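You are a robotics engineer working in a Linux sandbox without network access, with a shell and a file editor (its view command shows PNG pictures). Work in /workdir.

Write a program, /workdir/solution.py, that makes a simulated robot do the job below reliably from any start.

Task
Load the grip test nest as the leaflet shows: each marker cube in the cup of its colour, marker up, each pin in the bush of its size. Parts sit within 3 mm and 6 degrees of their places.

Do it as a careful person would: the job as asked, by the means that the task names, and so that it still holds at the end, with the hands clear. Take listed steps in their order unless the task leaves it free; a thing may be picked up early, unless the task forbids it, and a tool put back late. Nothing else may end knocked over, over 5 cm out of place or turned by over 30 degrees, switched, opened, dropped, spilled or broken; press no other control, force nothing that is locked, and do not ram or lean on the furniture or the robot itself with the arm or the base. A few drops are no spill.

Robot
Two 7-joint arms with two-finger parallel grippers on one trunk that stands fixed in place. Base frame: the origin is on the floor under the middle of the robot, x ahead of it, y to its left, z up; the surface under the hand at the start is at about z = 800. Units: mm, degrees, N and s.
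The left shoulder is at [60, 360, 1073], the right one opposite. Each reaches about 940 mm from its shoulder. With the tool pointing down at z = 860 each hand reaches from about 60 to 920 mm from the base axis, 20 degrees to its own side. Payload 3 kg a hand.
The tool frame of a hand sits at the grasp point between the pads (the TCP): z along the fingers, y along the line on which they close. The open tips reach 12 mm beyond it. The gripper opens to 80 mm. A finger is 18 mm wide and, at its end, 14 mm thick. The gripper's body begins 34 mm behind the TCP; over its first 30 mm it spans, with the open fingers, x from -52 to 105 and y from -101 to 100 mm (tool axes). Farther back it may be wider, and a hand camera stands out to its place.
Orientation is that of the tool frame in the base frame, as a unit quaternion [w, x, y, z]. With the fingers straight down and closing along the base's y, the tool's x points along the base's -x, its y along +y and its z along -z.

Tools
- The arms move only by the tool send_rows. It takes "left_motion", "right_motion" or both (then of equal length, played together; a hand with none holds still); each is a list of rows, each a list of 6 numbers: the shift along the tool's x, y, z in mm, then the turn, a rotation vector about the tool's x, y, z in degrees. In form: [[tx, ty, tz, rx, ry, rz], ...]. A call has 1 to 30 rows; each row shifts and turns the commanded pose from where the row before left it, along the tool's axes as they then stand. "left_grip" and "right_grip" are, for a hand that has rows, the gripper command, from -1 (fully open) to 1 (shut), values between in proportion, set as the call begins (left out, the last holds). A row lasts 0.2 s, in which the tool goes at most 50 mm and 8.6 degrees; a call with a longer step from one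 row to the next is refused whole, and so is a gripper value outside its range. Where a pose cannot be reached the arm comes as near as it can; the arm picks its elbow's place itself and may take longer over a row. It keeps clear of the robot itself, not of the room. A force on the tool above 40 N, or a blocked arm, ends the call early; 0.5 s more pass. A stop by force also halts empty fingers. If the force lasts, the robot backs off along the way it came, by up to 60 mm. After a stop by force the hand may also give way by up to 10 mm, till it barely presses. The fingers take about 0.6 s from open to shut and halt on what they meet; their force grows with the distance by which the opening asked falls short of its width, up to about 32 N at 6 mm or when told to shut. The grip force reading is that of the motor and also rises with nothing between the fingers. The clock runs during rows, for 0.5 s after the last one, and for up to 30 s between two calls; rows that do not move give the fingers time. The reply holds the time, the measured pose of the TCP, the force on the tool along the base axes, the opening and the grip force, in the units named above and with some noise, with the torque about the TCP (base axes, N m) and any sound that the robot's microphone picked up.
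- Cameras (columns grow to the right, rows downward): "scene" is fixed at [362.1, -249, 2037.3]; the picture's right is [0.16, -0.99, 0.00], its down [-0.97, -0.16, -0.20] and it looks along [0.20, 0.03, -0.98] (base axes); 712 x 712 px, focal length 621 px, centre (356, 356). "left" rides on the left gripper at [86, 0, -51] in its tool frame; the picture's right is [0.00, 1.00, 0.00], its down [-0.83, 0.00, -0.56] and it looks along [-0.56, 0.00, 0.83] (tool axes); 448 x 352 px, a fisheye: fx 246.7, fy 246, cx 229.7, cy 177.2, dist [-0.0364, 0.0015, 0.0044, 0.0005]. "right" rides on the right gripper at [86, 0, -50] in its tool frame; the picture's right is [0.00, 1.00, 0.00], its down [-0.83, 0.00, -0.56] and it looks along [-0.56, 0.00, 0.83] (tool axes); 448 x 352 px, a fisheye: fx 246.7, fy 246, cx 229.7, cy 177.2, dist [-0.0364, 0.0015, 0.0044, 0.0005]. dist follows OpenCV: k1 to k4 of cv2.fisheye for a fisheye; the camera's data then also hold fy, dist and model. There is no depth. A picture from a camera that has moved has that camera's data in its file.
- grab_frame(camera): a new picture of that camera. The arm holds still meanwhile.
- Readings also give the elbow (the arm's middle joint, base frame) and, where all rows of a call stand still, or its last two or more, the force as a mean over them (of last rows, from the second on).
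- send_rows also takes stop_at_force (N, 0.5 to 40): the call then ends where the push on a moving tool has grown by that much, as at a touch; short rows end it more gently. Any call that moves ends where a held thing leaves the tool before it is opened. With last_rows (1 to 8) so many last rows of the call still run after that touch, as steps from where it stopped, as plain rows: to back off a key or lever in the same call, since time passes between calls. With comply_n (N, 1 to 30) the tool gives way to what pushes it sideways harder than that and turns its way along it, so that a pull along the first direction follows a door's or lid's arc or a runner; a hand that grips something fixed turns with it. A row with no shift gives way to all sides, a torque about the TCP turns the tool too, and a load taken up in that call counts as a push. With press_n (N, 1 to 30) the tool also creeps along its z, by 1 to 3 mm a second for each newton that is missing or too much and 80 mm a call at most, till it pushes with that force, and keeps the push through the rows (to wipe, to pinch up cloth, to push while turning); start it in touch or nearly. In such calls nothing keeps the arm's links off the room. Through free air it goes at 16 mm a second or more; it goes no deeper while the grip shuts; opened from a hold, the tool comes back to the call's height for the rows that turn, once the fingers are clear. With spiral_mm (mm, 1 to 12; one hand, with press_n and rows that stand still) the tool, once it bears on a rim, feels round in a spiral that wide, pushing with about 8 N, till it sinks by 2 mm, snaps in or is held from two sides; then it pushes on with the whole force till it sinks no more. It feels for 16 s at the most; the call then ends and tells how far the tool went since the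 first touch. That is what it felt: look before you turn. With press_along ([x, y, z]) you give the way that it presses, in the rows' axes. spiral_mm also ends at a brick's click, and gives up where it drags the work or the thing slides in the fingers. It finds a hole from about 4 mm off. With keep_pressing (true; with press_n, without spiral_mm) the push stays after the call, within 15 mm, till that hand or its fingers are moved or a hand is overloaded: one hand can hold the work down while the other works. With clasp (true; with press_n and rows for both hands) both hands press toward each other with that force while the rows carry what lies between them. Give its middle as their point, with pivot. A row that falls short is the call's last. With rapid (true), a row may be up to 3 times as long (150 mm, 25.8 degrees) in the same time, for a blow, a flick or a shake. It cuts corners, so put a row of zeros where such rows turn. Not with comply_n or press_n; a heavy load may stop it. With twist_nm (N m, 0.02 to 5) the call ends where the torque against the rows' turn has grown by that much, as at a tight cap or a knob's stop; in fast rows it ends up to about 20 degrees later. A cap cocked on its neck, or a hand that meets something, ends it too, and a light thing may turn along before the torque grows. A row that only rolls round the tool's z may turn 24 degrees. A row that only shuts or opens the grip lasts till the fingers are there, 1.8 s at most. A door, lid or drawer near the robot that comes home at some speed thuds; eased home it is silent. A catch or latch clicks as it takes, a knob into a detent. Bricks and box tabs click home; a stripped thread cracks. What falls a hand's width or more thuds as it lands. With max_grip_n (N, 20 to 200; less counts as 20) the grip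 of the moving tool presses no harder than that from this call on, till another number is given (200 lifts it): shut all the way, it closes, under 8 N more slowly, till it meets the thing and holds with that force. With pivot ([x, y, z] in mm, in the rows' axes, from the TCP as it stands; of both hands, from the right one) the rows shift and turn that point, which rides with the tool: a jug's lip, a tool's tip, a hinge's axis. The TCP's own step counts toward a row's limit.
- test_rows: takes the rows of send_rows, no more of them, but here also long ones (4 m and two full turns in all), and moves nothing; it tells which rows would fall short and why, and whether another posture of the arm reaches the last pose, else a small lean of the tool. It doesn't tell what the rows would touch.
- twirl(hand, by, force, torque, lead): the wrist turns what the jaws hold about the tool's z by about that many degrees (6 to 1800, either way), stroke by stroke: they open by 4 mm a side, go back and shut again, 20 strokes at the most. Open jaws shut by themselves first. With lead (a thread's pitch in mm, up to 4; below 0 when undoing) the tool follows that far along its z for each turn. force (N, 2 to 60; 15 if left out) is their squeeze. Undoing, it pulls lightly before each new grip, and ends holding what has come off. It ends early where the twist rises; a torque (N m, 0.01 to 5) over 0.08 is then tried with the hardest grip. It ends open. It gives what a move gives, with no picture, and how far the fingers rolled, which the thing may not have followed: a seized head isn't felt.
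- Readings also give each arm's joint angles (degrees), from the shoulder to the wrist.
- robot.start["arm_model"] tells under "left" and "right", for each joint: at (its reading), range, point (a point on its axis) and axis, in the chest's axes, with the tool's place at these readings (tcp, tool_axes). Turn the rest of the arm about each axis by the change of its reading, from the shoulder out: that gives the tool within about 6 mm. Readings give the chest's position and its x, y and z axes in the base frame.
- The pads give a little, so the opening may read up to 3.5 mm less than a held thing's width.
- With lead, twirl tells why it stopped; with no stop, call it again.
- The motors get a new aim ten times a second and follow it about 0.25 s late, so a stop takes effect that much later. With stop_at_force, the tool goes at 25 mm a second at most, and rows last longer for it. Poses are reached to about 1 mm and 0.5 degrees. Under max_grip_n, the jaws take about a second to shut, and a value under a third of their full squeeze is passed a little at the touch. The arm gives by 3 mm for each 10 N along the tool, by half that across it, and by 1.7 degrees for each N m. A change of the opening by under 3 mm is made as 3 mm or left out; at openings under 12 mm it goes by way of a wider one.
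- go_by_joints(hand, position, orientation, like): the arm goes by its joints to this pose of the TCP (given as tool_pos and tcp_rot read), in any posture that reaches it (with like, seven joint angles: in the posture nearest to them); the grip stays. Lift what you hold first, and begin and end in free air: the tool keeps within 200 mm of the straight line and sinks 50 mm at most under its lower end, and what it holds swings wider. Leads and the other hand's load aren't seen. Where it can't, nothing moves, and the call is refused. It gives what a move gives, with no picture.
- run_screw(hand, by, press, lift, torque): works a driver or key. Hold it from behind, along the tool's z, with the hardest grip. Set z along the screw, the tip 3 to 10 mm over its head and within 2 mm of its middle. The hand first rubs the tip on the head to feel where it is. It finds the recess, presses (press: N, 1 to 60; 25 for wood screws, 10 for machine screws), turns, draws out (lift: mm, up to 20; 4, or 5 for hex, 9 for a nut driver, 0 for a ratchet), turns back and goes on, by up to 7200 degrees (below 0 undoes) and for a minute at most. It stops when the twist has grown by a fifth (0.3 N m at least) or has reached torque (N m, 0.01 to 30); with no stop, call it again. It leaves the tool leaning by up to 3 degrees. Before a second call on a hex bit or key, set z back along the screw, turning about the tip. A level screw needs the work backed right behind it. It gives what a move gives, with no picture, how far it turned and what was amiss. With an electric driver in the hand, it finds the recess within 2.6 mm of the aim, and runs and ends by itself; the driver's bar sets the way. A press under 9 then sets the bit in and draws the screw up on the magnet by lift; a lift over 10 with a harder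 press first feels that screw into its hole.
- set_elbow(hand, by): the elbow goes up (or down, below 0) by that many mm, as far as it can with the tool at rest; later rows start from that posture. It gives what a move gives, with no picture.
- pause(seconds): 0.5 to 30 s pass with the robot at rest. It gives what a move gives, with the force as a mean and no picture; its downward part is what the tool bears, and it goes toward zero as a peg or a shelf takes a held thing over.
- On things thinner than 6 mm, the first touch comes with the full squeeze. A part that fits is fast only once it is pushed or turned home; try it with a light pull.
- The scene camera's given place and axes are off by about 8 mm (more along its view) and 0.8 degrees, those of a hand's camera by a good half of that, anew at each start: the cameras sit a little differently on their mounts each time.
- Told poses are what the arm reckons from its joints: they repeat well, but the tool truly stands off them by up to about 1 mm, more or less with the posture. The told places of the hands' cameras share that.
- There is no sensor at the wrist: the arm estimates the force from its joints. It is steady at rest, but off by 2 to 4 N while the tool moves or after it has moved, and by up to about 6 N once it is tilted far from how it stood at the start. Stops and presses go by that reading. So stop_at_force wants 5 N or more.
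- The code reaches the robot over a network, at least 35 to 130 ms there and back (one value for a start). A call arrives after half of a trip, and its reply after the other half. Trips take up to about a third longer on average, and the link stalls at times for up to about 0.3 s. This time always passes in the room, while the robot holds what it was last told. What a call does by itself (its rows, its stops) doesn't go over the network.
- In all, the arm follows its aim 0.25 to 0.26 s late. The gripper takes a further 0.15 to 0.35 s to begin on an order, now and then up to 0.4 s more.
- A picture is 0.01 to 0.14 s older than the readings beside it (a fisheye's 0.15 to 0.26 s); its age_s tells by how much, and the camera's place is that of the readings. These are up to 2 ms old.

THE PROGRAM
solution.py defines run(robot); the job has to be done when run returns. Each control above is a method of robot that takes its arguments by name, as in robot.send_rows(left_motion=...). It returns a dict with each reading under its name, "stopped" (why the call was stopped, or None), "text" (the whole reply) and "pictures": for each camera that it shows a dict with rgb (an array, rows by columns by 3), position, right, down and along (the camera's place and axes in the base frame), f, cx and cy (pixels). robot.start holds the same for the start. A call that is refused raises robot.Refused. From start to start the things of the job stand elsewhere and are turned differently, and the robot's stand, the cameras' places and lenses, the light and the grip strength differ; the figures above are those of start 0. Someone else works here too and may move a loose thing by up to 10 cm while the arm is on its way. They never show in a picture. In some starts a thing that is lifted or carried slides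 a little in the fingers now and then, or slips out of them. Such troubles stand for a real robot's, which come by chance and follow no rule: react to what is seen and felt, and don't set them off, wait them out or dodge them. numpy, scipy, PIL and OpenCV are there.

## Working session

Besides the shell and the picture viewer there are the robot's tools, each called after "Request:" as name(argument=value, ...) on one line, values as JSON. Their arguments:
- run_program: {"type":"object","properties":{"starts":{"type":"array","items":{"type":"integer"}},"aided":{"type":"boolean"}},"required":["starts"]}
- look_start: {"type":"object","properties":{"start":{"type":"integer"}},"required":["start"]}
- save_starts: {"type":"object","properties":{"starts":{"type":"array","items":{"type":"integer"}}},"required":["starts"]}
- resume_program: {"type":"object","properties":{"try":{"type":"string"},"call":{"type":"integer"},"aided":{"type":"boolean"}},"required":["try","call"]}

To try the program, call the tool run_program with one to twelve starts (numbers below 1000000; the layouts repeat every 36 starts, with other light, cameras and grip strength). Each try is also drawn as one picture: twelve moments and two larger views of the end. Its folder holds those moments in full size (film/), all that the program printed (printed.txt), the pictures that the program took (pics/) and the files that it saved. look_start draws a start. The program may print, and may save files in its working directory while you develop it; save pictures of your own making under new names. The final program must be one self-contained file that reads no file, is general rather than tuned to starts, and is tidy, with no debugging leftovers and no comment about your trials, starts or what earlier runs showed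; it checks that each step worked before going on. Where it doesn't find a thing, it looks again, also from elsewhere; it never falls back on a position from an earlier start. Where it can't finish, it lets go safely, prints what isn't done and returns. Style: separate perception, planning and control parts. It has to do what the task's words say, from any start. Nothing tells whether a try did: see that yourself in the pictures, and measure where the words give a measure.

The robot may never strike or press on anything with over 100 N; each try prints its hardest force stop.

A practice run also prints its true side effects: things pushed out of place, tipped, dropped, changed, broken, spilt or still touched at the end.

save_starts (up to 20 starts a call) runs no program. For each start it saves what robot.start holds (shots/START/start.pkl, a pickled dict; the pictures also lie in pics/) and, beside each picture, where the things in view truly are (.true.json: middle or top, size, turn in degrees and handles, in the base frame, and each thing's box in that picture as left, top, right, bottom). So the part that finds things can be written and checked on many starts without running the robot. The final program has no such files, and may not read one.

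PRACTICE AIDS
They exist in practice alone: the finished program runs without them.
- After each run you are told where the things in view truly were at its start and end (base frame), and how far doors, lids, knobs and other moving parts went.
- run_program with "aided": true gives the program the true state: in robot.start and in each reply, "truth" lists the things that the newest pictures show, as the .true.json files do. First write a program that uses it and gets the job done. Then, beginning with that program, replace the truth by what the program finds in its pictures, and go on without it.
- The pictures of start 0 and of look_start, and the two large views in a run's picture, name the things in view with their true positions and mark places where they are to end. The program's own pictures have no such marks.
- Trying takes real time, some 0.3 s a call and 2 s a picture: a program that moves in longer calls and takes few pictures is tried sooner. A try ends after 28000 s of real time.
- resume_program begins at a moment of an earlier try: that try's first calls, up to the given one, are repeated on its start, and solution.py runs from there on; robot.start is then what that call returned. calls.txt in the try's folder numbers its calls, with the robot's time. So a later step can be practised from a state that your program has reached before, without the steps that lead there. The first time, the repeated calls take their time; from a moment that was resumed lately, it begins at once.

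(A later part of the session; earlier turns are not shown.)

```bash
cd /workdir; cat src/e_world.py
```

```text
# ---- What is known about the bench ----

SURE_FIT, CLEAR_FIT, FAIR_FIT, FAINT_FIT = 0.8, 0.72, 0.5, 0.38  # merits
TOLERANCE = (3.0, 6.0)  # mm and degrees, of a part in its seat
SEARCH_Z = TABLE_Z + 18.0  # about the middle of a part that lies loose


def within(misfit, limits):
    return misfit[0] <= limits[0] and misfit[1] <= limits[1]


def search_stances(part):
    """Rotations in which a loose part may have come to rest: the level ones, then leaning ones."""
    if isinstance(part, Cube):
        return [turn(Z, np.arange(0, 90, 15)),
                [turn(Z, way) @ turn(X, tilt) @ turn(Z, yaw)
                 for way in range(0, 360, 45) for tilt in (18, 36) for yaw in (0, 30, 60)]]
    return [[np.eye(3), *turn(Z, np.arange(0, 180, 15)) @ turn(X, 90)],
            [turn(Z, way) @ turn(X, tilt) for way in range(0, 360, 24) for tilt in (25, 50, 72)]]


def top_side(part, place):
    """The direction that would point straight up if the part at that pose lay level."""
    axes = rot(place).T
    if isinstance(part, Cube):
        axis = axes[np.abs(axes[:, 2]).argmax()]
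    else:
        axis = axes[2] if abs(axes[2, 2]) > 0.7 else unit(Z - axes[2, 2] * axes[2])
    return axis * np.sign(axis[2])


def on_table(place):
    return flat(*pos(place)[:2], TABLE_Z, yaw_of(place))


def levelled(part, place):
    """The pose, made exactly level if it nearly is."""
    axis = top_side(part, place)
    if angle_between(axis, Z) > 4.0:
        return place
    return pose(pos(place), turn_onto(axis, Z) @ rot(place))


class World:
    """The things on the bench, kept up to date from pictures."""

    def __init__(self):
        self.bench, self.nest, self.rack, self.block = Bench(), Nest(), Rack(), PinBlock()
        self.fixtures = [self.bench, self.nest, self.rack, self.block]
        self.parts = [Cube(name) if name in MARKERS else Pin(name) for name in ORDER]
        self.glanced = {}  # the fixtures' poses as the distant camera last had them
        for part in self.parts:
            if part.name in Rack.POCKETS:
                part.holder = part.store = self.rack
            if part.name in PinBlock.HOLES:
                part.holder = part.store = self.block

    # Bookkeeping

    def contents(self, holder):
        return [part for part in self.parts if part.holder is holder]

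    def to_do(self):
        return [part for part in self.parts if part.holder is not self.nest]

    def solids(self, *without):
        return Boxes.join(thing.solid.placed(thing.pose) for thing in self.fixtures + self.parts
                          if thing.pose is not None and thing not in without)

    def obstacles(self, part=None):
        """All but the part; the furniture's outline draws back from where the part lies."""
        if part is None or part.pose is None:
            return TABLE + self.solids()
        furniture = self.bench.solid.placed(self.bench.pose)
        overlap = np.clip(-part.solid.gap(part.pose, furniture), 0.0, self.bench.MARGIN)
        return TABLE + self.solids(part, self.bench) + furniture.grown(-overlap * (X + Y))

    def inland(self, points):
        """How far the points lie within the edges of the bench."""
        top = self.bench.TOP.placed(self.bench.pose)
        return (top.halves[0] - np.abs(top.local(points)[0]))[:, :2].min(1)

    def stowed(self, holder):
        """The holder's contents, each with its pose in the holder's axes."""
        return [(part, holder.slot(part) if part.pose is None or holder.pose is None
                 else inverse(holder.pose) @ part.pose) for part in self.contents(holder)]

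    def put(self, thing, place):
        """Notes a thing's pose; what it holds goes with it."""
        for part, slot in self.stowed(thing):
            self.put(part, place @ slot)
        thing.pose, thing.whereabouts = place, pos(place)

    def set_holder(self, part, holder):
        part.holder = holder
        self.nest.filled = {seated.name for seated in self.contents(self.nest)}

    def forget(self, part):
        part.pose = None
        self.set_holder(part, None)

    def sits_in(self, part, holder, limits=TOLERANCE):
        return within(part.misfit(part.pose, holder.pose @ holder.slot(part)), limits)

    def at_rest(self, thing):
        """A thing's last pose, set level and to its proper height where that is known."""
        if thing in self.fixtures:
            return on_table(thing.pose)
        place = levelled(thing, thing.pose)
        height = pos(thing.holder.slot(thing))[2] if thing.holder else thing.drop(place)
        gap = TABLE_Z + height - pos(place)[2]
        return shifted(place, gap * Z) if thing.holder or abs(gap) < 3.5 else place

    # Following things from picture to picture

    def guesses(self, thing, view):
        """Rough poses of a thing from one whole picture."""
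        if thing is self.bench:
            return level_markers(view, thing.marker, TABLE_Z)
        if thing in (self.rack, self.block) and thing.pose is not None and not self.contents(thing):
            return [on_table(thing.pose) @ flat(x, y, 0) for x in range(-36, 37, 12) for y in (-14, 0, 14)]
        if thing is self.block:
            return block_guesses(view, thing, self.contents(thing))
        if thing in (self.nest, self.rack):
            found = [nest_guess(view, thing)] if thing is self.nest else []
            for part, slot in self.stowed(thing):
                if isinstance(part, Cube):
                    top = slot @ pose(part.HALF * Z)
                    markers = level_markers(view, part.marker, TABLE_Z + pos(top)[2])
                    found += [marker @ inverse(top) for marker in markers]
            return [on_table(place) for place in found]
        if isinstance(thing, Cube):
            centre = TABLE_Z + thing.HALF if thing.pose is None else pos(thing.pose)[2]
            return [shifted(marker, -thing.HALF * Z)
                    for marker in level_markers(view, thing.marker, centre + thing.HALF)]
        return []

    def sighting(self, thing, views, play=TRACK):
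        """The best fit of a thing, near its last pose or else anywhere; None if there is none."""
        contents = self.stowed(thing)
        model = Group(thing, contents, with_edges=thing is self.block) if contents else thing
        best = None
        if thing.pose is not None:
            others = self.solids(thing, *self.contents(thing))
            best = best_of([fit(model, self.at_rest(thing), views, others, play, windows)
                            for windows in (FINE, COARSE)], thing, views)
        if merit(best) < CLEAR_FIT or isinstance(thing, Cube):
            guesses = [guess for view in views for guess in self.guesses(thing, view)]
            fresh = best_of(fits(model, guesses, views, Boxes(), play))
            if merit(fresh) > max(merit(best) + 0.05, FAIR_FIT):
                best = fresh
        return best if merit(best) > FAINT_FIT else None

    def see(self, thing, views, play=TRACK, least=FAINT_FIT):
        """Brings a thing up to date, its holder first; False if the views don't show it."""
        if thing.holder:
            self.see(thing.holder, views, np.minimum(play, TRACK))
        found = self.sighting(thing, views, play)
        if merit(found) < least:
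            return False
        self.put(thing, found.pose)
        if thing.holder and not self.sits_in(thing, thing.holder, (8.0, 20.0)):
            self.set_holder(thing, None)
        return True

    def glance(self, view):
        """From a distant view, notes the fixtures that are new or have clearly moved."""
        for thing in self.fixtures:
            found = self.sighting(thing, [view], ON_LEVEL)
            if found:
                before = (thing.pose, self.glanced.get(thing))
                if not any(within(apart(found.pose, p), (6, 3)) for p in before if p is not None):
                    self.put(thing, found.pose)
                self.glanced[thing] = found.pose

    def confirm(self, part, views):
        """Keeps the part for loaded only if the views show it in its seat."""
        play = freedom(lift=2.0, tilt=5.0) if isinstance(part, Cube) else ON_LEVEL
        if not (self.see(part, views, play) and self.sits_in(part, self.nest)):
            self.forget(part)

    # Finding a part that is lost

    def coloured_spots(self, part, view):
        if part.name not in HUES:
            return []
        patches = colour_patches(view, part.name, SEARCH_Z, self.solids(part).grown(4.0))
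        return [patch.mean(0) for patch in patches]

    def leads(self, part, overview, earlier_overviews, arms, searched):
        """Spots on the bench at which a lost part may be, the likeliest first."""
        known = [pos(holder.pose @ holder.slot(part)) for holder in (part.store, self.nest) if holder]
        last = known[0] if part.whereabouts is None else part.whereabouts
        leads = [(spot * (1, 1, 0) + SEARCH_Z * Z, 4.0) for spot in (last, *known)]
        leads += [(spot, 6.0) for spot in self.coloured_spots(part, overview)]
        for age, earlier in enumerate(earlier_overviews):
            for spot, strength in changed_spots(overview, earlier, SEARCH_Z):
                if arms.hide(spot[None], overview.eye)[0]:  # they never park quite alike
                    strength /= 6.0
                leads.append((spot, min(strength, 16.0) / 6.0 ** age))

        def doubt(lead):
            spot, strength = lead
            repeats = sum(np.linalg.norm(spot - other) < 20.0 for other in searched)
            return np.linalg.norm(spot - last) / 150.0 - np.log2(strength) + 2.0 * repeats

        spots, tops = [], (self.bench.TOP + self.bench.SIDE_STAND).placed(self.bench.pose)
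        for spot, _ in sorted(leads, key=doubt):
            if tops.distance(spot[None]) < 25.0 and all(np.linalg.norm(spot - s) > 15.0 for s in spots):
                spots.append(spot)
        return spots

    def dropped(self, part, spot, axes):
        """The part with these axes, let down at a spot till it touches."""
        heights = np.arange(TABLE_Z + 130.0, TABLE_Z, -2.0)
        places = pose(spot * (1, 1, 0) + heights[:, None] * Z, axes)
        touching = part.solid.clearance(places, self.obstacles(part), 5.0) < -1.5
        return places[max(touching.argmax() - 1, 0) if touching.any() else -1]

    def open_holes(self, part):
        """The part's pose in each vacant hole that is wide enough for it."""
        return [holder.pose @ holder.slot(pin) for holder in (self.block, self.nest)
                for pin in self.parts if isinstance(pin, Pin) and isinstance(part, Pin)
                and pin.radius >= part.radius and pin.holder is not holder]

    def could_rest(self, part, place):
        """Whether the part at that pose is borne by something and sunk into nothing."""
        for hole in self.open_holes(part):
            offset = pos(place) - pos(hole)
            if np.hypot(*offset[:2]) < 14.0 and -4.0 < offset[2] < 26.0 and abs(place[2, 2]) > 0.85:
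                return True
        over_table = pos(place)[2] - part.drop(place) - TABLE_Z
        if over_table < -2.0 or part.solid.gap(place, self.solids(part, self.bench)) < -3.5:
            return False
        level = angle_between(top_side(part, place), Z) < 6.0
        return (level and over_table < 3.5) or part.solid.gap(place, self.solids(part)) < 4.0

    def candidates(self, part, views, spot):
        """Credible fits of a loose part near a spot; the long search only if none is clear."""
        others = self.solids(part)

        def credible(model, guesses, play=ANY_WAY, windows=COARSE):
            return [result for result in fits(model, guesses, views, others, play, 8, windows)
                    if merit(result) > SURE_FIT
                    or (merit(result) > FAIR_FIT and self.could_rest(part, result.pose))]

        if isinstance(part, Cube):
            markers = [marker for view in views for marker in free_markers(view, part.marker)]
            found = credible(part, [marker @ pose(-part.HALF * Z) for marker in markers])
        else:
            streak = streak_guess(part, spot, views)  # highlights lie above the axis
            lowered = [shifted(streak, -depth * Z) for depth in (0.0, 1.5, 3.0, 5.0)]
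            holes = [shifted(hole, lift * Z) for hole in self.open_holes(part) for lift in (0, 15)
                     if np.linalg.norm(pos(hole) - spot) < 72.0]
            found = credible(part, [streak, *holes]) + credible(part, lowered, SHIFT_ONLY, COARSE[1:])
        body = Die(part.name) if isinstance(part, Cube) else part
        spots = [spot, *(spot + 12.0 * way for way in (X, Y, -X, -Y))]
        spots += self.coloured_spots(part, views[0])[:2]
        for stances in search_stances(part):
            if not any(merit(result) > CLEAR_FIT for result in found):
                guesses = [self.dropped(part, point, axes) for axes in stances for point in spots]
                found += credible(body, guesses)
        return found

    def discover(self, part, views, spot):
        """Looks for a loose part near a spot, however it may stand, lie or lean."""
        for holder in (self.nest, self.rack, self.block):
            if holder.solid.placed(holder.pose).distance(spot[None]) < 70.0:
                self.see(holder, views, ON_LEVEL)
        best, others = best_of(self.candidates(part, views, spot), part, views), self.solids(part)
        if best is None:
            return False
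        place = with_marker(part, best.pose, views, others) if isinstance(part, Cube) else best.pose
        best = fit(part, levelled(part, place), views, others, SHIFT_ONLY, FINE)
        if merit(best) < FAINT_FIT:
            return False
        self.put(part, best.pose)
        for holder in filter(None, (part.store, self.nest)):
            if self.sits_in(part, holder, TOLERANCE if holder is self.nest else (5.0, 6.0)):
                self.set_holder(part, holder)
        return True

    # How the cameras sit

    def calibrate_hand(self, things, views):
        """Finds how a hand's camera sits from several views of these things, which stand level."""
        mount, lead = views[0].mount, things[0]
        mount.offset = np.eye(4)
        sightings = [self.sighting(lead, [view], UPRIGHT) for view in views]
        if None in sightings:
            return False
        # Each view has the thing off its true place by the same shift in the camera's axes.
        terms = np.concatenate([np.c_[X, Y, -rot(view.camera)] for view in views])
        height = pos(self.at_rest(lead))[2]
        seen = np.concatenate([pos(found.pose) - height * Z for found in sightings])
        solution = np.linalg.lstsq(terms, seen, rcond=None)[0]
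        if np.abs(terms @ solution - seen).max() > 5.0:
            return False
        mount.offset = pose(solution[2:])
        whole = lead.holder or lead
        self.put(whole, shifted(whole.pose, np.r_[solution[:2] - pos(lead.pose)[:2], 0.0]))
        things = [thing for thing in things if self.see(thing, views, ON_LEVEL)]
        if not things:
            return False
        results = fit_together([(thing, thing.pose) for thing in things], views, self.solids(*things),
                               freedom(lift=0.3, tilt=0.05), (3.0, *FINE), mount)
        for thing, result in zip(things, results):
            self.put(thing, result.pose)
        return merit(results[0]) > FAIR_FIT

    def calibrate_scene(self, view, known):
        """Finds how the fixed camera sits from things that the hands' cameras have measured."""
        found = self.sighting(known[0], [view], ON_LEVEL)
        if found:
            error = pos(known[0].pose) - pos(found.pose)
            view.mount.offset = view.mount.offset @ pose(error @ rot(view.camera))
            fit_together([(thing, thing.pose) for thing in known], [view], Boxes(),
                         freedom(0.3, 0.3, 0.01, 0.05), COARSE, view.mount)
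        for thing in self.fixtures:
            if thing not in known:
                self.see(thing, [view], ON_LEVEL)
        self.glanced = {}
        self.glance(view)


# ---- A part in the fingers ----

# Its play along and about three axes: level between the pads, across them, and downward.
# A pin shows little of its distance, so the height at which it was gripped has to stand in.
STEADY = {Cube: np.array([2.0, 1.0, 2.0, 0.4, 1.5, 0.4]),
          Pin: np.array([2.0, 1.0, 0.05, 0.3, 0.03, 0.3])}
SLID = np.array([1.0, 1.0, 15.0, 0.3, 0.03, 0.3])
SWUNG = np.array([3.0, 1.0, 6.0, 0.3, 25.0, 0.3])


def clamped(part, grip):
    """A part's pose in the tool's axes once the pads have centred and squared it."""
    axes = rot(grip).T
    if isinstance(part, Cube) or part.by_its_ends(grip):
        normal = axes[np.abs(axes[:, 1]).argmax()]
        squaring = turn_onto(normal, np.sign(normal[1]) * Y)
    else:
        squaring = turn_onto(axes[2], unit(axes[2] * (1, 0, 1)))
    return pose(pos(grip) * (1, 0, 1), squaring @ rot(grip))


def see_held(part, grip, view, others):
    """The part's pose in the tool's axes, also where it has slid or swung between the pads."""
    down = unit(-rot(view.tool)[2] * (1, 0, 1))
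    axes = rot(view.tool) @ np.c_[np.cross(Y, down), Y, down]
    foot = transform(inverse(grip), pos(grip) + part.drop(view.tool @ grip) * down)
    if isinstance(part, Pin) and others.hide(transform(view.tool @ grip, [foot]), view.eye)[0]:
        return grip
    slides = [pose(a * down) for a in range(-12, 25, 4)]
    swings = [pose(a * down, turn(Y, b)) for a in (0, 6, 12) for b in range(-80, 81, 10)]
    best = fit(part, view.tool @ grip, [view], others, STEADY[type(part)], COARSE[1:], axes)
    for moves, play, lead in ((slides, SLID, 0.08), (swings, SWUNG, 0.15)):
        guesses = [view.tool @ move @ grip for move in moves]
        moved = best_of(fits(part, guesses, [view], others, play, axes=axes))
        feet = view.project(np.array([transform(at, foot) for at in (view.tool @ grip, moved.pose)]))
        if (merit(moved) > max(merit(best) + lead, FAINT_FIT) and np.linalg.norm(feet[0] - feet[1]) > 3.5
                and not within(part.misfit(moved.pose, best.pose), (2.5, 5.0))):
            best = moved
    if merit(best) < FAINT_FIT:
        return grip
    if isinstance(part, Pin):  # its lower end is the one that counts
        hidden = others + BETWEEN_FINGERS.placed(view.tool)
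        best = fit(part, best.pose, [view], hidden, STEADY[Pin], COARSE[1:], axes)
    return inverse(view.tool) @ best.pose
```

```bash
cd /workdir; ls runs/017_start21 runs/017_start21/film; grep -n "copper" runs/017_start21/log.txt | head -40 | cut -c1-220; cat dev/drops2.py
```

```text
runs/017_start21:
calls.txt
film
film.png
log.txt
pics
printed.txt
rec.pkl
solution.py

runs/017_start21/film:
00_0s.png
01_82s.png
02_200s.png
03_412s.png
04_610s.png
05_876s.png
06_1168s.png
07_1299s.png
08_1460s.png
09_1607s.png
10_1926s.png
11_2202s.png
283:PLAN copper right cost 10.0 open 33 0.4s
287:   sight copper 1 [763.35 184.53 835.16] y-104.4 t0.0 m0.87 n40 d [ 1.03  0.45 -0.27 -0.01 -0.25  0.  ] 0.0s
292:PLACE copper seat=True cost 1.6 [ 872.18 -250.29  837.56] y-163.4 t0.1
310:   DISCOVER copper [ 830.91 -308.87  818.  ] 3 False  None 11.2s
318:   DISCOVER copper [ 811.59 -363.02  818.  ] 3 False  None 12.8s
326:   DISCOVER copper [ 747.67 -445.91  818.  ] 3 False  None 12.3s
335:   DISCOVER copper [ 714.05 -168.52  818.  ] 3 True [ 717.02 -160.16  810.  ] y122.8 t90.1 m0.93 None 1.8s
336:PLAN copper right cost 23.2 open 33 0.1s
339:   sight copper 1 [ 716.12 -159.73  810.01] y122.8 t90.1 m0.83 n59 d [-0.91  0.43  0.01 -0.    0.    0.03] 0.0s
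344:PLACE copper seat=False cost 12.4 [ 560. -120.  830.] y-97.6 t180.0
347:   held copper [-11.5    0.05  11.33] d [-0.2   0.05 -0.49  0.    0.    0.  ] m0.65 n11 0.7s
352:PLAN copper right cost 1.4 open 33 0.6s
355:   sight copper 1 [ 560.86 -120.33  829.68] y-97.6 t179.8 m0.81 n57 d [ 0.86 -0.33 -0.32 -0.01 -0.16  0.  ] 0.0s
375:   DISCOVER copper [ 565.06 -116.75  818.  ] 3 True [ 562.57 -122.51  829.54] y-0.0 t0.1 m0.90 None 3.1s
376:PLAN copper right cost 1.6 open 33 0.5s
379:   sight copper 1 [ 561.83 -122.07  829.79] y-0.0 t0.1 m0.79 n56 d [-0.74  0.45  0.25  0.07 -0.17 -0.  ] 0.0s
384:PLACE copper seat=True cost 0.5 [ 869.36 -251.49  838.04] y-43.5 t0.0
387:INJECT drop copper nest [ 678.2 -316.2  944.5]
405:   DISCOVER copper [ 812.72 -363.53  818.  ] 3 False  None 12.1s
413:   DISCOVER copper [ 747.64 -445.67  818.  ] 3 False  None 11.6s
421:   DISCOVER copper [ 830.77 -306.12  818.  ] 3 False  None 8.3s
429:   DISCOVER copper [ 684.85 -377.71  818.  ] 3 False  None 11.9s
437:   DISCOVER copper [ 682.03 -249.77  818.  ] 3 False  None 11.7s
445:   DISCOVER copper [ 678.1 -316.5  818. ] 3 False  None 11.5s
453:   DISCOVER copper [ 759.57 -297.6   818.  ] 3 False  None 9.8s
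461:   DISCOVER copper [ 800.48 -249.2   818.  ] 3 False  None 11.0s
473:   DISCOVER copper [ 749.49 -455.33  818.  ] 3 False  None 11.5s
483:   DISCOVER copper [ 752.27 -446.17  818.  ] 3 False  None 8.2s
493:   DISCOVER copper [ 752.8  -445.82  818.  ] 3 False  None 12.0s
503:   DISCOVER copper [ 752.25 -447.51  818.  ] 3 False  None 11.5s
513:   DISCOVER copper [ 751.63 -447.91  818.  ] 3 False  None 11.9s
544:   DISCOVER copper [ 644.89 -172.22  818.  ] 3 False  None 14.3s
552:   DISCOVER copper [ 812.74 -363.5   818.  ] 3 False  None 10.5s
560:   DISCOVER copper [ 830.7  -306.14  818.  ] 3 False  None 12.1s
568:   DISCOVER copper [ 868.47 -251.25  818.  ] 3 True [ 746.57 -559.26  791.34] y-43.5 t102.8 m0.88 None 9.9s
569:PLAN copper none 1.0s
584:   DISCOVER copper [ 746.57 -559.26  818.  ] 3 False  None 11.1s
591:   DISCOVER copper [ 798.17 -797.16  818.  ] 3 False  None 11.2s
599:   DISCOVER copper [ 684.85 -377.62  818.  ] 3 False  None 13.8s
609:   DISCOVER copper [777.11 220.14 818.  ] 3 False  None 14.4s

# ---- drops at awkward places (practice only) ----
_travel = Arm.travel
_state = {}
def _spot(rng, w, part, hand):
    u = rng.uniform
    kinds = ['nest'] * 3 + ['nestside'] * 2 + ['rack', 'rackside'] if hand == 'right' else ['rack', 'rackside', 'block', 'console']
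    k = kinds[rng.integers(len(kinds))]
    if k == 'nest': p = transform(w.nest.pose, [*[(0, 55), (-30, 72), (30, 72), (-70, -25), (70, -25), (0, -90)][rng.integers(6)], 0])
    if k == 'nestside': p = transform(w.nest.pose, [rng.choice([-125, 125]), u(-100, 130), 0])
    if k == 'rack': p = transform(w.rack.pose, [u(-90, 90), u(-60, 60), 0])
    if k == 'rackside': p = transform(w.rack.pose, [u(-100, 100), rng.choice([-100, 100]), 0])
    if k == 'block': p = transform(w.block.pose, [u(-60, 60), rng.choice([-50, 50]), 0])
    if k == 'console': p = transform(w.bench.pose, [u(-820, -600), -55, 0])
    return k, p
def _faulty(self, goal, world, opening=None):
    if 'rng' not in _state: _state['rng'] = np.random.default_rng(int(self.robot.start['pictures']['scene']['rgb'][::7, ::7].sum()) + _SEED)
    rng = _state['rng']; part = self.part
    if part and _state.get(part.name, 0) < 1 and part.holder is None and rng.random() < _P.get(part.name, 0.25):
        k, p = _spot(rng, world, part, self.hand)
        aim = pose(p * (1, 1, 0) + 870 * Z - rot(self.tool) @ pos(self.grip), rot(self.tool))
        try: _travel(self, aim, world)
        except (Slip, Blocked): raise
        except Setback: return _travel(self, goal, world, opening)
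        _state[part.name] = _state.get(part.name, 0) + 1
        self.part = None; w = part.width(self.grip)
        self.send([[0, 0, 0, 0, 3, 0], [0, 0, 0, 0, -3, 0]] * 2, opening=w + 8); _log('INJECT drop', part.name, k, pos(self.tool))
        self.part = part
        return self.send(STILL * 6, opening=0.0)
    if part and part.name not in _state and rng.random() < 0.5 and part.name in MARKERS: _state[part.name] = 1
    return _travel(self, goal, world, opening)
Arm.travel = _faulty
_SEED = 5
_P = {'copper': 0.7, 'steel': 0.7, 'brass': 0.7, 'blue': 0.0, 'green': 0.4, 'orange': 0.5}
_call = _Rec.__getattr__
def _capped(s, name):
    if len(s.calls) > 1100: raise RuntimeError('too long')
    return _call(s, name)
_Rec.__getattr__ = _capped
```

```bash
cd /workdir; sed -n 280,420p runs/017_start21/log.txt | cut -c1-200
```

```text
   sight nest 1 [ 771.7  -314.49  800.  ] y-88.5 t0.0 m0.91 n193 d [ 0.38 -1.42  0.22  0.02 -0.11 -0.09] 0.1s
   sight rack 1 [764.64 -17.48 800.  ] y-85.0 t0.0 m0.92 n193 d [ 0.   -1.    0.59  0.06 -0.05 -0.09] 0.1s
   sight pin block 1 [772.42 222.57 800.  ] y-104.4 t0.0 m0.87 n179 d [-0.78 -2.34  0.01  0.   -0.   -0.24] 0.1s
PLAN copper right cost 10.0 open 33 0.4s
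#190 323s r 24 [761.9, 185.4, 929.2] [ 30.8 -32.   -0.2] w 32.7 F [0.1, 0.6, -1.8] q [ 30  65  16  49 -27  37  19] ['right_grip']  
#191 pic right
   sight pin block 1 [772.64 224.74 799.39] y-104.4 t0.2 m0.84 n153 d [-0.56 -0.16 -0.61 -0.01  0.24 -0.31] 0.1s
   sight copper 1 [763.35 184.53 835.16] y-104.4 t0.0 m0.87 n40 d [ 1.03  0.45 -0.27 -0.01 -0.25  0.  ] 0.0s
#192 325s r 4 [763.3, 184.3, 911.2] [ 30.2 -32.   -0.3] w 32.7 F [0.7, -0.3, -1.2] q [ 30  67  15  48 -27  36  20]   
#193 329s r 18 [763.7, 183.7, 856.5] [ 30.2 -32.   -0.3] w 32.7 F [2.1, 0.6, -1.2] q [ 31  74  14  44 -27  33  20] ['stop_at_force']  
#194 331s r 6 [763.5, 183.7, 856.5] [ 30.2 -32.   -0.3] w 20.5 F [1.7, 1.0, -0.9] q [ 31  74  14  44 -27  33  20] ['right_grip']  
#195 333s r 5 [763.1, 183.7, 892.3] [ 30.2 -32.   -0.3] w 20.5 F [1.9, 0.9, -4.0] q [ 31  69  14  47 -26  34  20]   
PLACE copper seat=True cost 1.6 [ 872.18 -250.29  837.56] y-163.4 t0.1
#197 337s r 19 [745.2, -244.7, 951.1] [ 30.3 -32.1  -0.3] w 0.0 F [1.4, 0.5, -2.1] q [-30  32  39 115 -18  12 -14]  stopped in row 19 (right hand): the held thing left the tool 
SETBACK it slipped out of the fingers
#199 341s r 16 [318.7, -619.3, 1120.1] [-30.1  -0.1   0.1] w 0.0 F [2.3, -0.3, -1.1] q [-71 -38  22 144  14  72 -28]   
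#200 343s r 0 [319.9, -619.9, 1120.1] [-29.8   0.   -0. ] w 0.0 F [2.3, 1.3, -1.6] q [-19 -37 -22 144 -14  72  -2] ['hand', 'position', 'orientation', 'like']  
#201 pic scene
   sight bench 1 [ 933.75 -657.88  800.  ] y-90.0 t0.0 m0.92 n72 d [-0.48  0.69 -0.    0.   -0.   -0.11] 0.0s
   sight nest 1 [ 768.56 -313.96  800.  ] y-88.7 t0.0 m0.90 n191 d [-2.76 -0.89  0.22  0.02 -0.11 -0.26] 0.1s
   sight rack 1 [764.69 -17.21 800.  ] y-84.8 t0.0 m0.92 n193 d [ 0.05 -0.72  0.59  0.06 -0.05  0.04] 0.1s
   sight pin block 1 [773.03 223.12 800.  ] y-103.9 t0.0 m0.88 n115 d [ 0.39 -1.62  0.62  0.02 -0.24  0.52] 0.1s
   LEADS [[831.0, -309.0], [812.0, -363.0], [748.0, -446.0], [714.0, -169.0], [800.0, -251.0], [759.0, -298.0], [681.0, -249.0], [745.0, -245.0]]
#203 348s r 17 [808.7, -275.8, 958.2] [-56.5  -0.2   0. ] w 79.9 F [2.2, -0.3, -2.1] q [ 6 44  0 69  0 67 63] ['right_grip']  
#204 pic right
#206 351s r 11 [788.5, -311.5, 957.6] [ 3.8  0.1 -0.2] w 79.9 F [1.0, 1.2, -0.8] q [-3 40 10 78 -7 63  4] ['right_grip']  
#207 pic right
#209 354s r 11 [812.2, -346.7, 957.3] [63.9  0.1  0.1] w 79.9 F [2.3, -0.2, -1.3] q [-11  46  18  69 -14  67 -56] ['right_grip']  
#210 pic right
   sight nest 3 [ 768.32 -313.19  799.98] y-88.7 t0.0 m0.83 n476 d [-3.   -0.13  0.21  0.02 -0.11 -0.25] 0.3s
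   DISCOVER copper [ 830.91 -308.87  818.  ] 3 False  None 11.2s
#212 370s r 20 [790.0, -326.3, 956.9] [-60.4  -0.   -0.2] w 79.9 F [1.5, -0.8, -3.4] q [ 5 39 -3 78  2 62 62] ['right_grip']  
#213 pic right
#215 373s r 11 [768.9, -362.5, 958.1] [-0.2  0.  -0.1] w 79.9 F [1.7, 0.6, -1.1] q [-6 35  7 86 -4 60  2] ['right_grip']  
#216 pic right
#218 376s r 11 [790.4, -400.4, 957.6] [59.7  0.3 -0.2] w 79.9 F [2.6, 0.1, -1.6] q [-16  41  17  77 -13  64 -57] ['right_grip']  
#219 pic right
   sight nest 3 [ 768.41 -313.07  799.89] y-88.6 t0.0 m0.87 n497 d [ 0.09  0.13 -0.09  0.    0.01  0.1 ] 0.4s
   DISCOVER copper [ 811.59 -363.02  818.  ] 3 False  None 12.8s
#221 394s r 20 [731.5, -406.2, 958.0] [-66.7  -0.1  -0.2] w 79.9 F [0.8, 0.6, -2.2] q [-1 28 -4 96  2 55 62] ['right_grip']  
#222 pic right
#224 397s r 11 [704.8, -441.0, 958.0] [-7.   0.  -0.2] w 79.9 F [2.3, 0.1, -1.4] q [-11  24   4 102  -2  53   1] ['right_grip']  
#225 pic right
#227 400s r 11 [721.8, -480.1, 957.1] [52.7  0.2  0.1] w 79.9 F [1.8, -0.5, -1.4] q [-21  29  12  96  -7  56 -59] ['right_grip']  
#228 pic right
   sight nest 3 [ 768.41 -312.81  799.93] y-88.6 t0.0 m0.85 n389 d [-0.01  0.25  0.03  0.   -0.01 -0.03] 0.4s
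   DISCOVER copper [ 747.67 -445.91  818.  ] 3 False  None 12.3s
#230 416s r 16 [683.3, -138.4, 958.8] [-43.9   0.   -0. ] w 79.9 F [1.4, -1.9, -2.3] q [14 26  7 99 -4 55 66] ['right_grip']  
#231 pic right
#233 419s r 11 [673.9, -181.8, 957.5] [16.4  0.1 -0. ] w 79.9 F [0.4, 0.5, -0.9] q [  3  23  15 105  -7  53   4] ['right_grip']  
#234 pic right
#236 422s r 11 [703.5, -209.7, 957.9] [76.4 -0.2 -0.1] w 79.9 F [1.4, 0.7, -2.5] q [ -7  28  23  99 -12  55 -56] ['right_grip']  
#237 pic right
   sight nest 3 [ 768.48 -314.1   800.04] y-88.5 t0.0 m0.74 n323 d [ 0.08 -1.29  0.12 -0.   -0.01  0.09] 0.4s
   sight rack 3 [764.24 -16.74 799.81] y-84.8 t0.0 m0.87 n436 d [-0.4  -0.25  0.41  0.06 -0.05  0.09] 0.2s
   DISCOVER copper [ 714.05 -168.52  818.  ] 3 True [ 717.02 -160.16  810.  ] y122.8 t90.1 m0.93 None 1.8s
PLAN copper right cost 23.2 open 33 0.1s
#239 427s r 10 [705.6, -167.6, 921.8] [ 32.6 -21.9   0.2] w 33.2 F [1.6, 1.4, -2.1] q [ -1  26  17 115  -2  19 -18] ['right_grip']  
#240 pic right
   sight copper 1 [ 716.12 -159.73  810.01] y122.8 t90.1 m0.83 n59 d [-0.91  0.43  0.01 -0.    0.    0.03] 0.0s
#241 429s r 6 [704.4, -167.0, 870.6] [ 33.1 -22.1  -0. ] w 33.2 F [1.4, -0.4, -0.9] q [  0  32  16 115  -3  13 -18]   
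#242 433s r 18 [703.7, -168.0, 817.2] [ 33.1 -22.1  -0. ] w 33.2 F [2.2, 0.7, -1.6] q [  2  38  14 114  -4   8 -18] ['stop_at_force']  
#243 435s r 6 [703.6, -168.0, 817.3] [ 33.1 -22.1  -0. ] w 20.5 F [2.1, 0.5, -1.4] q [  2  38  14 114  -4   8 -18] ['right_grip']  
#244 437s r 5 [703.6, -168.3, 852.9] [ 33.2 -22.    0.1] w 20.5 F [2.2, -1.1, -3.7] q [  1  34  15 115  -4  12 -18]   
PLACE copper seat=False cost 12.4 [ 560. -120.  830.] y-97.6 t180.0
#246 443s r 28 [553.0, -119.3, 942.8] [179.7  68.    0.1] w 20.5 F [3.2, 0.2, -3.3] q [  14    7   18  142 -134   44  -26]   
#247 pic right
   held copper [-11.5    0.05  11.33] d [-0.2   0.05 -0.49  0.    0.    0.  ] m0.65 n11 0.7s
#248 449s r 21 [554.4, -119.4, 854.7] [-179.9   67.8    0.1] w 20.5 F [3.3, 1.0, -3.3] q [  13   21   19  140 -141   55  -19] ['stop_at_force']  
#249 451s r 11 [554.7, -119.2, 845.4] [-179.8   67.8    0.2] w 20.5 F [3.4, 2.5, -0.9] q [  13   23   19  140 -142   56  -19] ['stop_at_force'] stopped in row 8 (right hand): the force on the tool cha
#250 453s r 4 [554.3, -120.2, 845.8] [-179.8   67.8    0.2] w 32.7 F [4.4, 1.8, -0.3] q [  13   23   19  140 -142   56  -19] ['right_grip']  
#251 455s r 7 [554.3, -120.1, 910.4] [-179.9   67.8    0.1] w 32.7 F [3.5, 0.3, -0.1] q [  12   12   20  142 -137   48  -23]   
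PLAN copper right cost 1.4 open 33 0.6s
#253 461s r 27 [559.7, -118.8, 920.3] [ 22.3 -11.9  -0.2] w 32.7 F [1.4, -1.3, -1.4] q [  7  11  19 134  -9  24  10] ['right_grip']  
#254 pic right
   sight copper 1 [ 560.86 -120.33  829.68] y-97.6 t179.8 m0.81 n57 d [ 0.86 -0.33 -0.32 -0.01 -0.16  0.  ] 0.0s
#255 463s r 4 [560.5, -120.4, 899.3] [ 22.6 -12.1   0.2] w 32.7 F [1.3, 0.3, -1.8] q [  8  13  17 135 -12  21  12]   
#256 467s r 18 [561.4, -120.7, 843.3] [ 22.6 -12.1   0.2] w 32.7 F [0.0, 1.1, -0.5] q [ 11  21  12 134 -18  14  17] ['stop_at_force']  
#257 469s r 6 [561.3, -120.6, 843.5] [ 22.6 -12.2   0.2] w 20.8 F [0.0, 1.6, -0.1] q [ 11  21  12 134 -18  14  17] ['right_grip']  
#258 471s r 5 [560.4, -121.3, 879.4] [ 22.6 -12.1   0.2] w 0.0 F [0.1, -0.9, -1.5] q [  9  16  15 135 -14  18  14]  stopped in row 5 (right hand): the held thing left the tool; 
SETBACK it slipped out of the fingers
#260 475s r 17 [319.2, -619.8, 1120.1] [-29.9   0.1   0. ] w 0.0 F [1.9, 0.5, -2.5] q [-28 -36 -14 144  -9  71  -7]   
#261 476s r 0 [320.0, -620.3, 1120.2] [-29.9   0.   -0. ] w 0.0 F [0.0, 1.6, -1.8] q [-19 -37 -22 144 -14  72  -2] ['hand', 'position', 'orientation', 'like']  
#262 pic scene
   sight bench 1 [ 933.75 -657.87  800.  ] y-90.0 t0.0 m0.92 n72 d [-0.48  0.69 -0.    0.   -0.   -0.1 ] 0.0s
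   sight nest 1 [ 768.58 -313.94  800.  ] y-88.7 t0.0 m0.90 n191 d [ 0.09  0.16 -0.04  0.    0.   -0.18] 0.1s
   sight rack 1 [764.68 -17.22 800.  ] y-84.9 t0.0 m0.91 n192 d [ 0.45 -0.48  0.18 -0.   -0.   -0.09] 0.0s
   sight pin block 1 [772.43 222.08 800.  ] y-104.1 t0.0 m0.82 n119 d [-0.21 -2.66  0.61  0.01 -0.24  0.33] 0.0s
   LEADS [[565.0, -117.0], [831.0, -309.0], [812.0, -363.0], [748.0, -446.0], [645.0, -172.0], [777.0, 220.0], [682.0, -250.0], [734.0, -69.0]]
#264 480s r 16 [530.8, -92.4, 957.0] [-34.1  -0.1   0.1] w 79.9 F [1.1, 0.0, -0.9] q [  7   8  23 127  -5  46  67] ['right_grip']  
#265 pic right
#267 483s r 11 [525.9, -135.6, 958.4] [25.3 -0.1 -0.3] w 79.9 F [1.2, 1.2, -1.7] q [  1   4  24 132  -2  44   2] ['right_grip']  
#268 pic right
#270 486s r 11 [561.7, -159.1, 957.4] [85.9  0.1 -0.1] w 79.9 F [2.3, 0.1, -1.1] q [ -3   8  25 127  -5  45 -60] ['right_grip']  
#271 pic right
   DISCOVER copper [ 565.06 -116.75  818.  ] 3 True [ 562.57 -122.51  829.54] y-0.0 t0.1 m0.90 None 3.1s
PLAN copper right cost 1.6 open 33 0.5s
#273 492s r 9 [563.1, -122.4, 919.7] [ 45.  -11.9  -0. ] w 32.7 F [2.3, 0.9, -2.8] q [  2  11  22 134   0  25 -22] ['right_grip']  
#274 pic right
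   sight copper 1 [ 561.83 -122.07  829.79] y-0.0 t0.1 m0.79 n56 d [-0.74  0.45  0.25  0.07 -0.17 -0.  ] 0.0s
#275 494s r 4 [561.8, -122.3, 898.2] [ 45.2 -11.9  -0.2] w 32.7 F [1.2, 0.5, -1.8] q [  3  14  21 134  -2  22 -20]   
#276 498s r 18 [562.1, -121.9, 844.5] [ 45.2 -11.9  -0.2] w 32.7 F [1.6, -0.1, -1.2] q [  6  22  18 134  -6  15 -18] ['stop_at_force']  
#277 500s r 6 [562.1, -121.8, 844.7] [ 45.2 -11.9  -0.2] w 20.8 F [1.5, 0.1, -0.9] q [  6  22  18 134  -6  15 -18] ['right_grip']  
#278 502s r 5 [561.6, -122.5, 880.4] [ 45.  -11.8  -0.1] w 20.8 F [1.2, -0.7, -4.0] q [  4  16  20 134  -3  19 -19]   
PLACE copper seat=True cost 0.5 [ 869.36 -251.49  838.04] y-43.5 t0.0
#280 505s r 13 [679.0, -316.4, 944.5] [ 44.8 -11.8   0.2] w 20.8 F [0.7, 0.6, -2.7] q [-12  18  16 118   5  36 -47]   
#281 506s r 4 [678.2, -316.2, 944.5] [ 45.3 -11.8   0.2] w 28.9 F [2.6, 0.7, -1.7] q [-12  18  16 118   5  36 -47] ['right_grip']  
INJECT drop copper nest [ 678.2 -316.2  944.5]
#282 508s r 6 [678.1, -316.5, 944.6] [ 45.2 -11.9   0.2] w 0.0 F [2.4, 0.4, -1.7] q [-12  18  16 118   5  36 -47] ['right_grip']  
SETBACK it slipped out of the fingers
#284 512s r 14 [318.9, -618.9, 1118.6] [-29.9  -0.   -0.4] w 0.0 F [2.4, -0.1, -1.7] q [-41 -34  -4 144  -2  70 -13]   
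#285 513s r 0 [319.9, -620.2, 1120.5] [-30.3   0.1  -0.2] w 0.0 F [0.9, -0.7, -0.8] q [-19 -37 -22 144 -14  72  -2] ['hand', 'position', 'orientation', 'like']  
#286 pic scene
   sight bench 1 [ 933.75 -657.87  800.  ] y-90.0 t0.0 m0.92 n72 d [-0.49  0.69 -0.    0.   -0.   -0.1 ] 0.0s
   sight nest 1 [ 768.59 -314.17  800.  ] y-88.5 t0.0 m0.91 n193 d [ 0.1  -0.06 -0.04  0.    0.    0.03] 0.1s
   sight rack 1 [764.69 -17.24 800.  ] y-84.8 t0.0 m0.91 n192 d [ 0.45 -0.5   0.18 -0.   -0.   -0.06] 0.1s
   sight pin block 1 [772.29 221.77 800.  ] y-104.0 t0.0 m0.81 n115 d [-0.35 -2.97  0.61  0.01 -0.24  0.39] 0.1s
   LEADS [[813.0, -364.0], [748.0, -446.0], [831.0, -306.0], [685.0, -378.0], [682.0, -250.0], [678.0, -316.0], [760.0, -298.0], [800.0, -249.0]]
#288 518s r 16 [790.5, -324.2, 955.2] [-60.2   0.    0.2] w 79.9 F [0.9, 0.2, -2.7] q [ 4 40 -1 78  1 63 63] ['right_grip']  
#289 pic right
#291 521s r 11 [769.9, -364.4, 958.1] [-0.1 -0.1  0.2] w 79.9 F [1.4, 1.2, -2.7] q [-7 35  8 85 -6 60  3] ['right_grip']  
#292 pic right
#294 524s r 11 [791.0, -399.9, 957.4] [59.6  0.1 -0.1] w 79.9 F [1.5, 0.5, -3.0] q [-15  41  17  77 -12  64 -57] ['right_grip']  
#295 pic right
   sight nest 3 [ 768.57 -313.43  799.99] y-88.5 t0.0 m0.85 n491 d [ 0.09  0.68 -0.05 -0.    0.01  0.07] 0.4s
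   DISCOVER copper [ 812.72 -363.53  818.  ] 3 False  None 12.1s
#297 541s r 20 [731.2, -406.2, 957.2] [-67.    0.1  -0.1] w 79.9 F [1.7, 0.5, -1.8] q [ 0 28 -4 96  3 56 61] ['right_grip']  
#298 pic right
#300 544s r 11 [705.3, -440.2, 957.8] [-6.8  0.1 -0.1] w 79.9 F [1.8, -0.1, -4.0] q [-10  24   4 102  -2  54   1] ['right_grip']  
#301 pic right
#303 547s r 11 [722.5, -479.7, 957.8] [52.4  0.2  0.1] w 79.9 F [0.9, -0.2, -1.4] q [-20  29  12  96  -7  56 -59] ['right_grip']  
#304 pic right
   sight nest 3 [ 768.5  -313.02  799.92] y-88.4 t0.0 m0.83 n377 d [-0.07  0.41 -0.07  0.   -0.    0.05] 0.4s
   DISCOVER copper [ 747.64 -445.67  818.  ] 3 False  None 11.6s
#306 563s r 18 [805.5, -270.4, 958.7] [-55.9   0.1  -0.1] w 79.9 F [0.7, 1.6, -2.8] q [ 8 44 -2 70  2 66 62] ['right_grip']  
#307 pic right
#309 566s r 11 [789.0, -309.3, 957.7] [ 4.1 -0.1  0.3] w 79.9 F [2.6, 0.5, -2.4] q [-1 39  7 78 -5 63  3] ['right_grip']  
#310 pic right
#312 569s r 11 [811.4, -344.4, 957.2] [64.1 -0.1 -0.2] w 79.9 F [3.6, 0.8, -0.9] q [-10  45  16  69 -12  67 -57] ['right_grip']  
#313 pic right
   sight nest 3 [ 768.46 -313.4   800.01] y-88.5 t0.0 m0.84 n482 d [-0.04 -0.38  0.09 -0.   -0.   -0.08] 0.3s
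```

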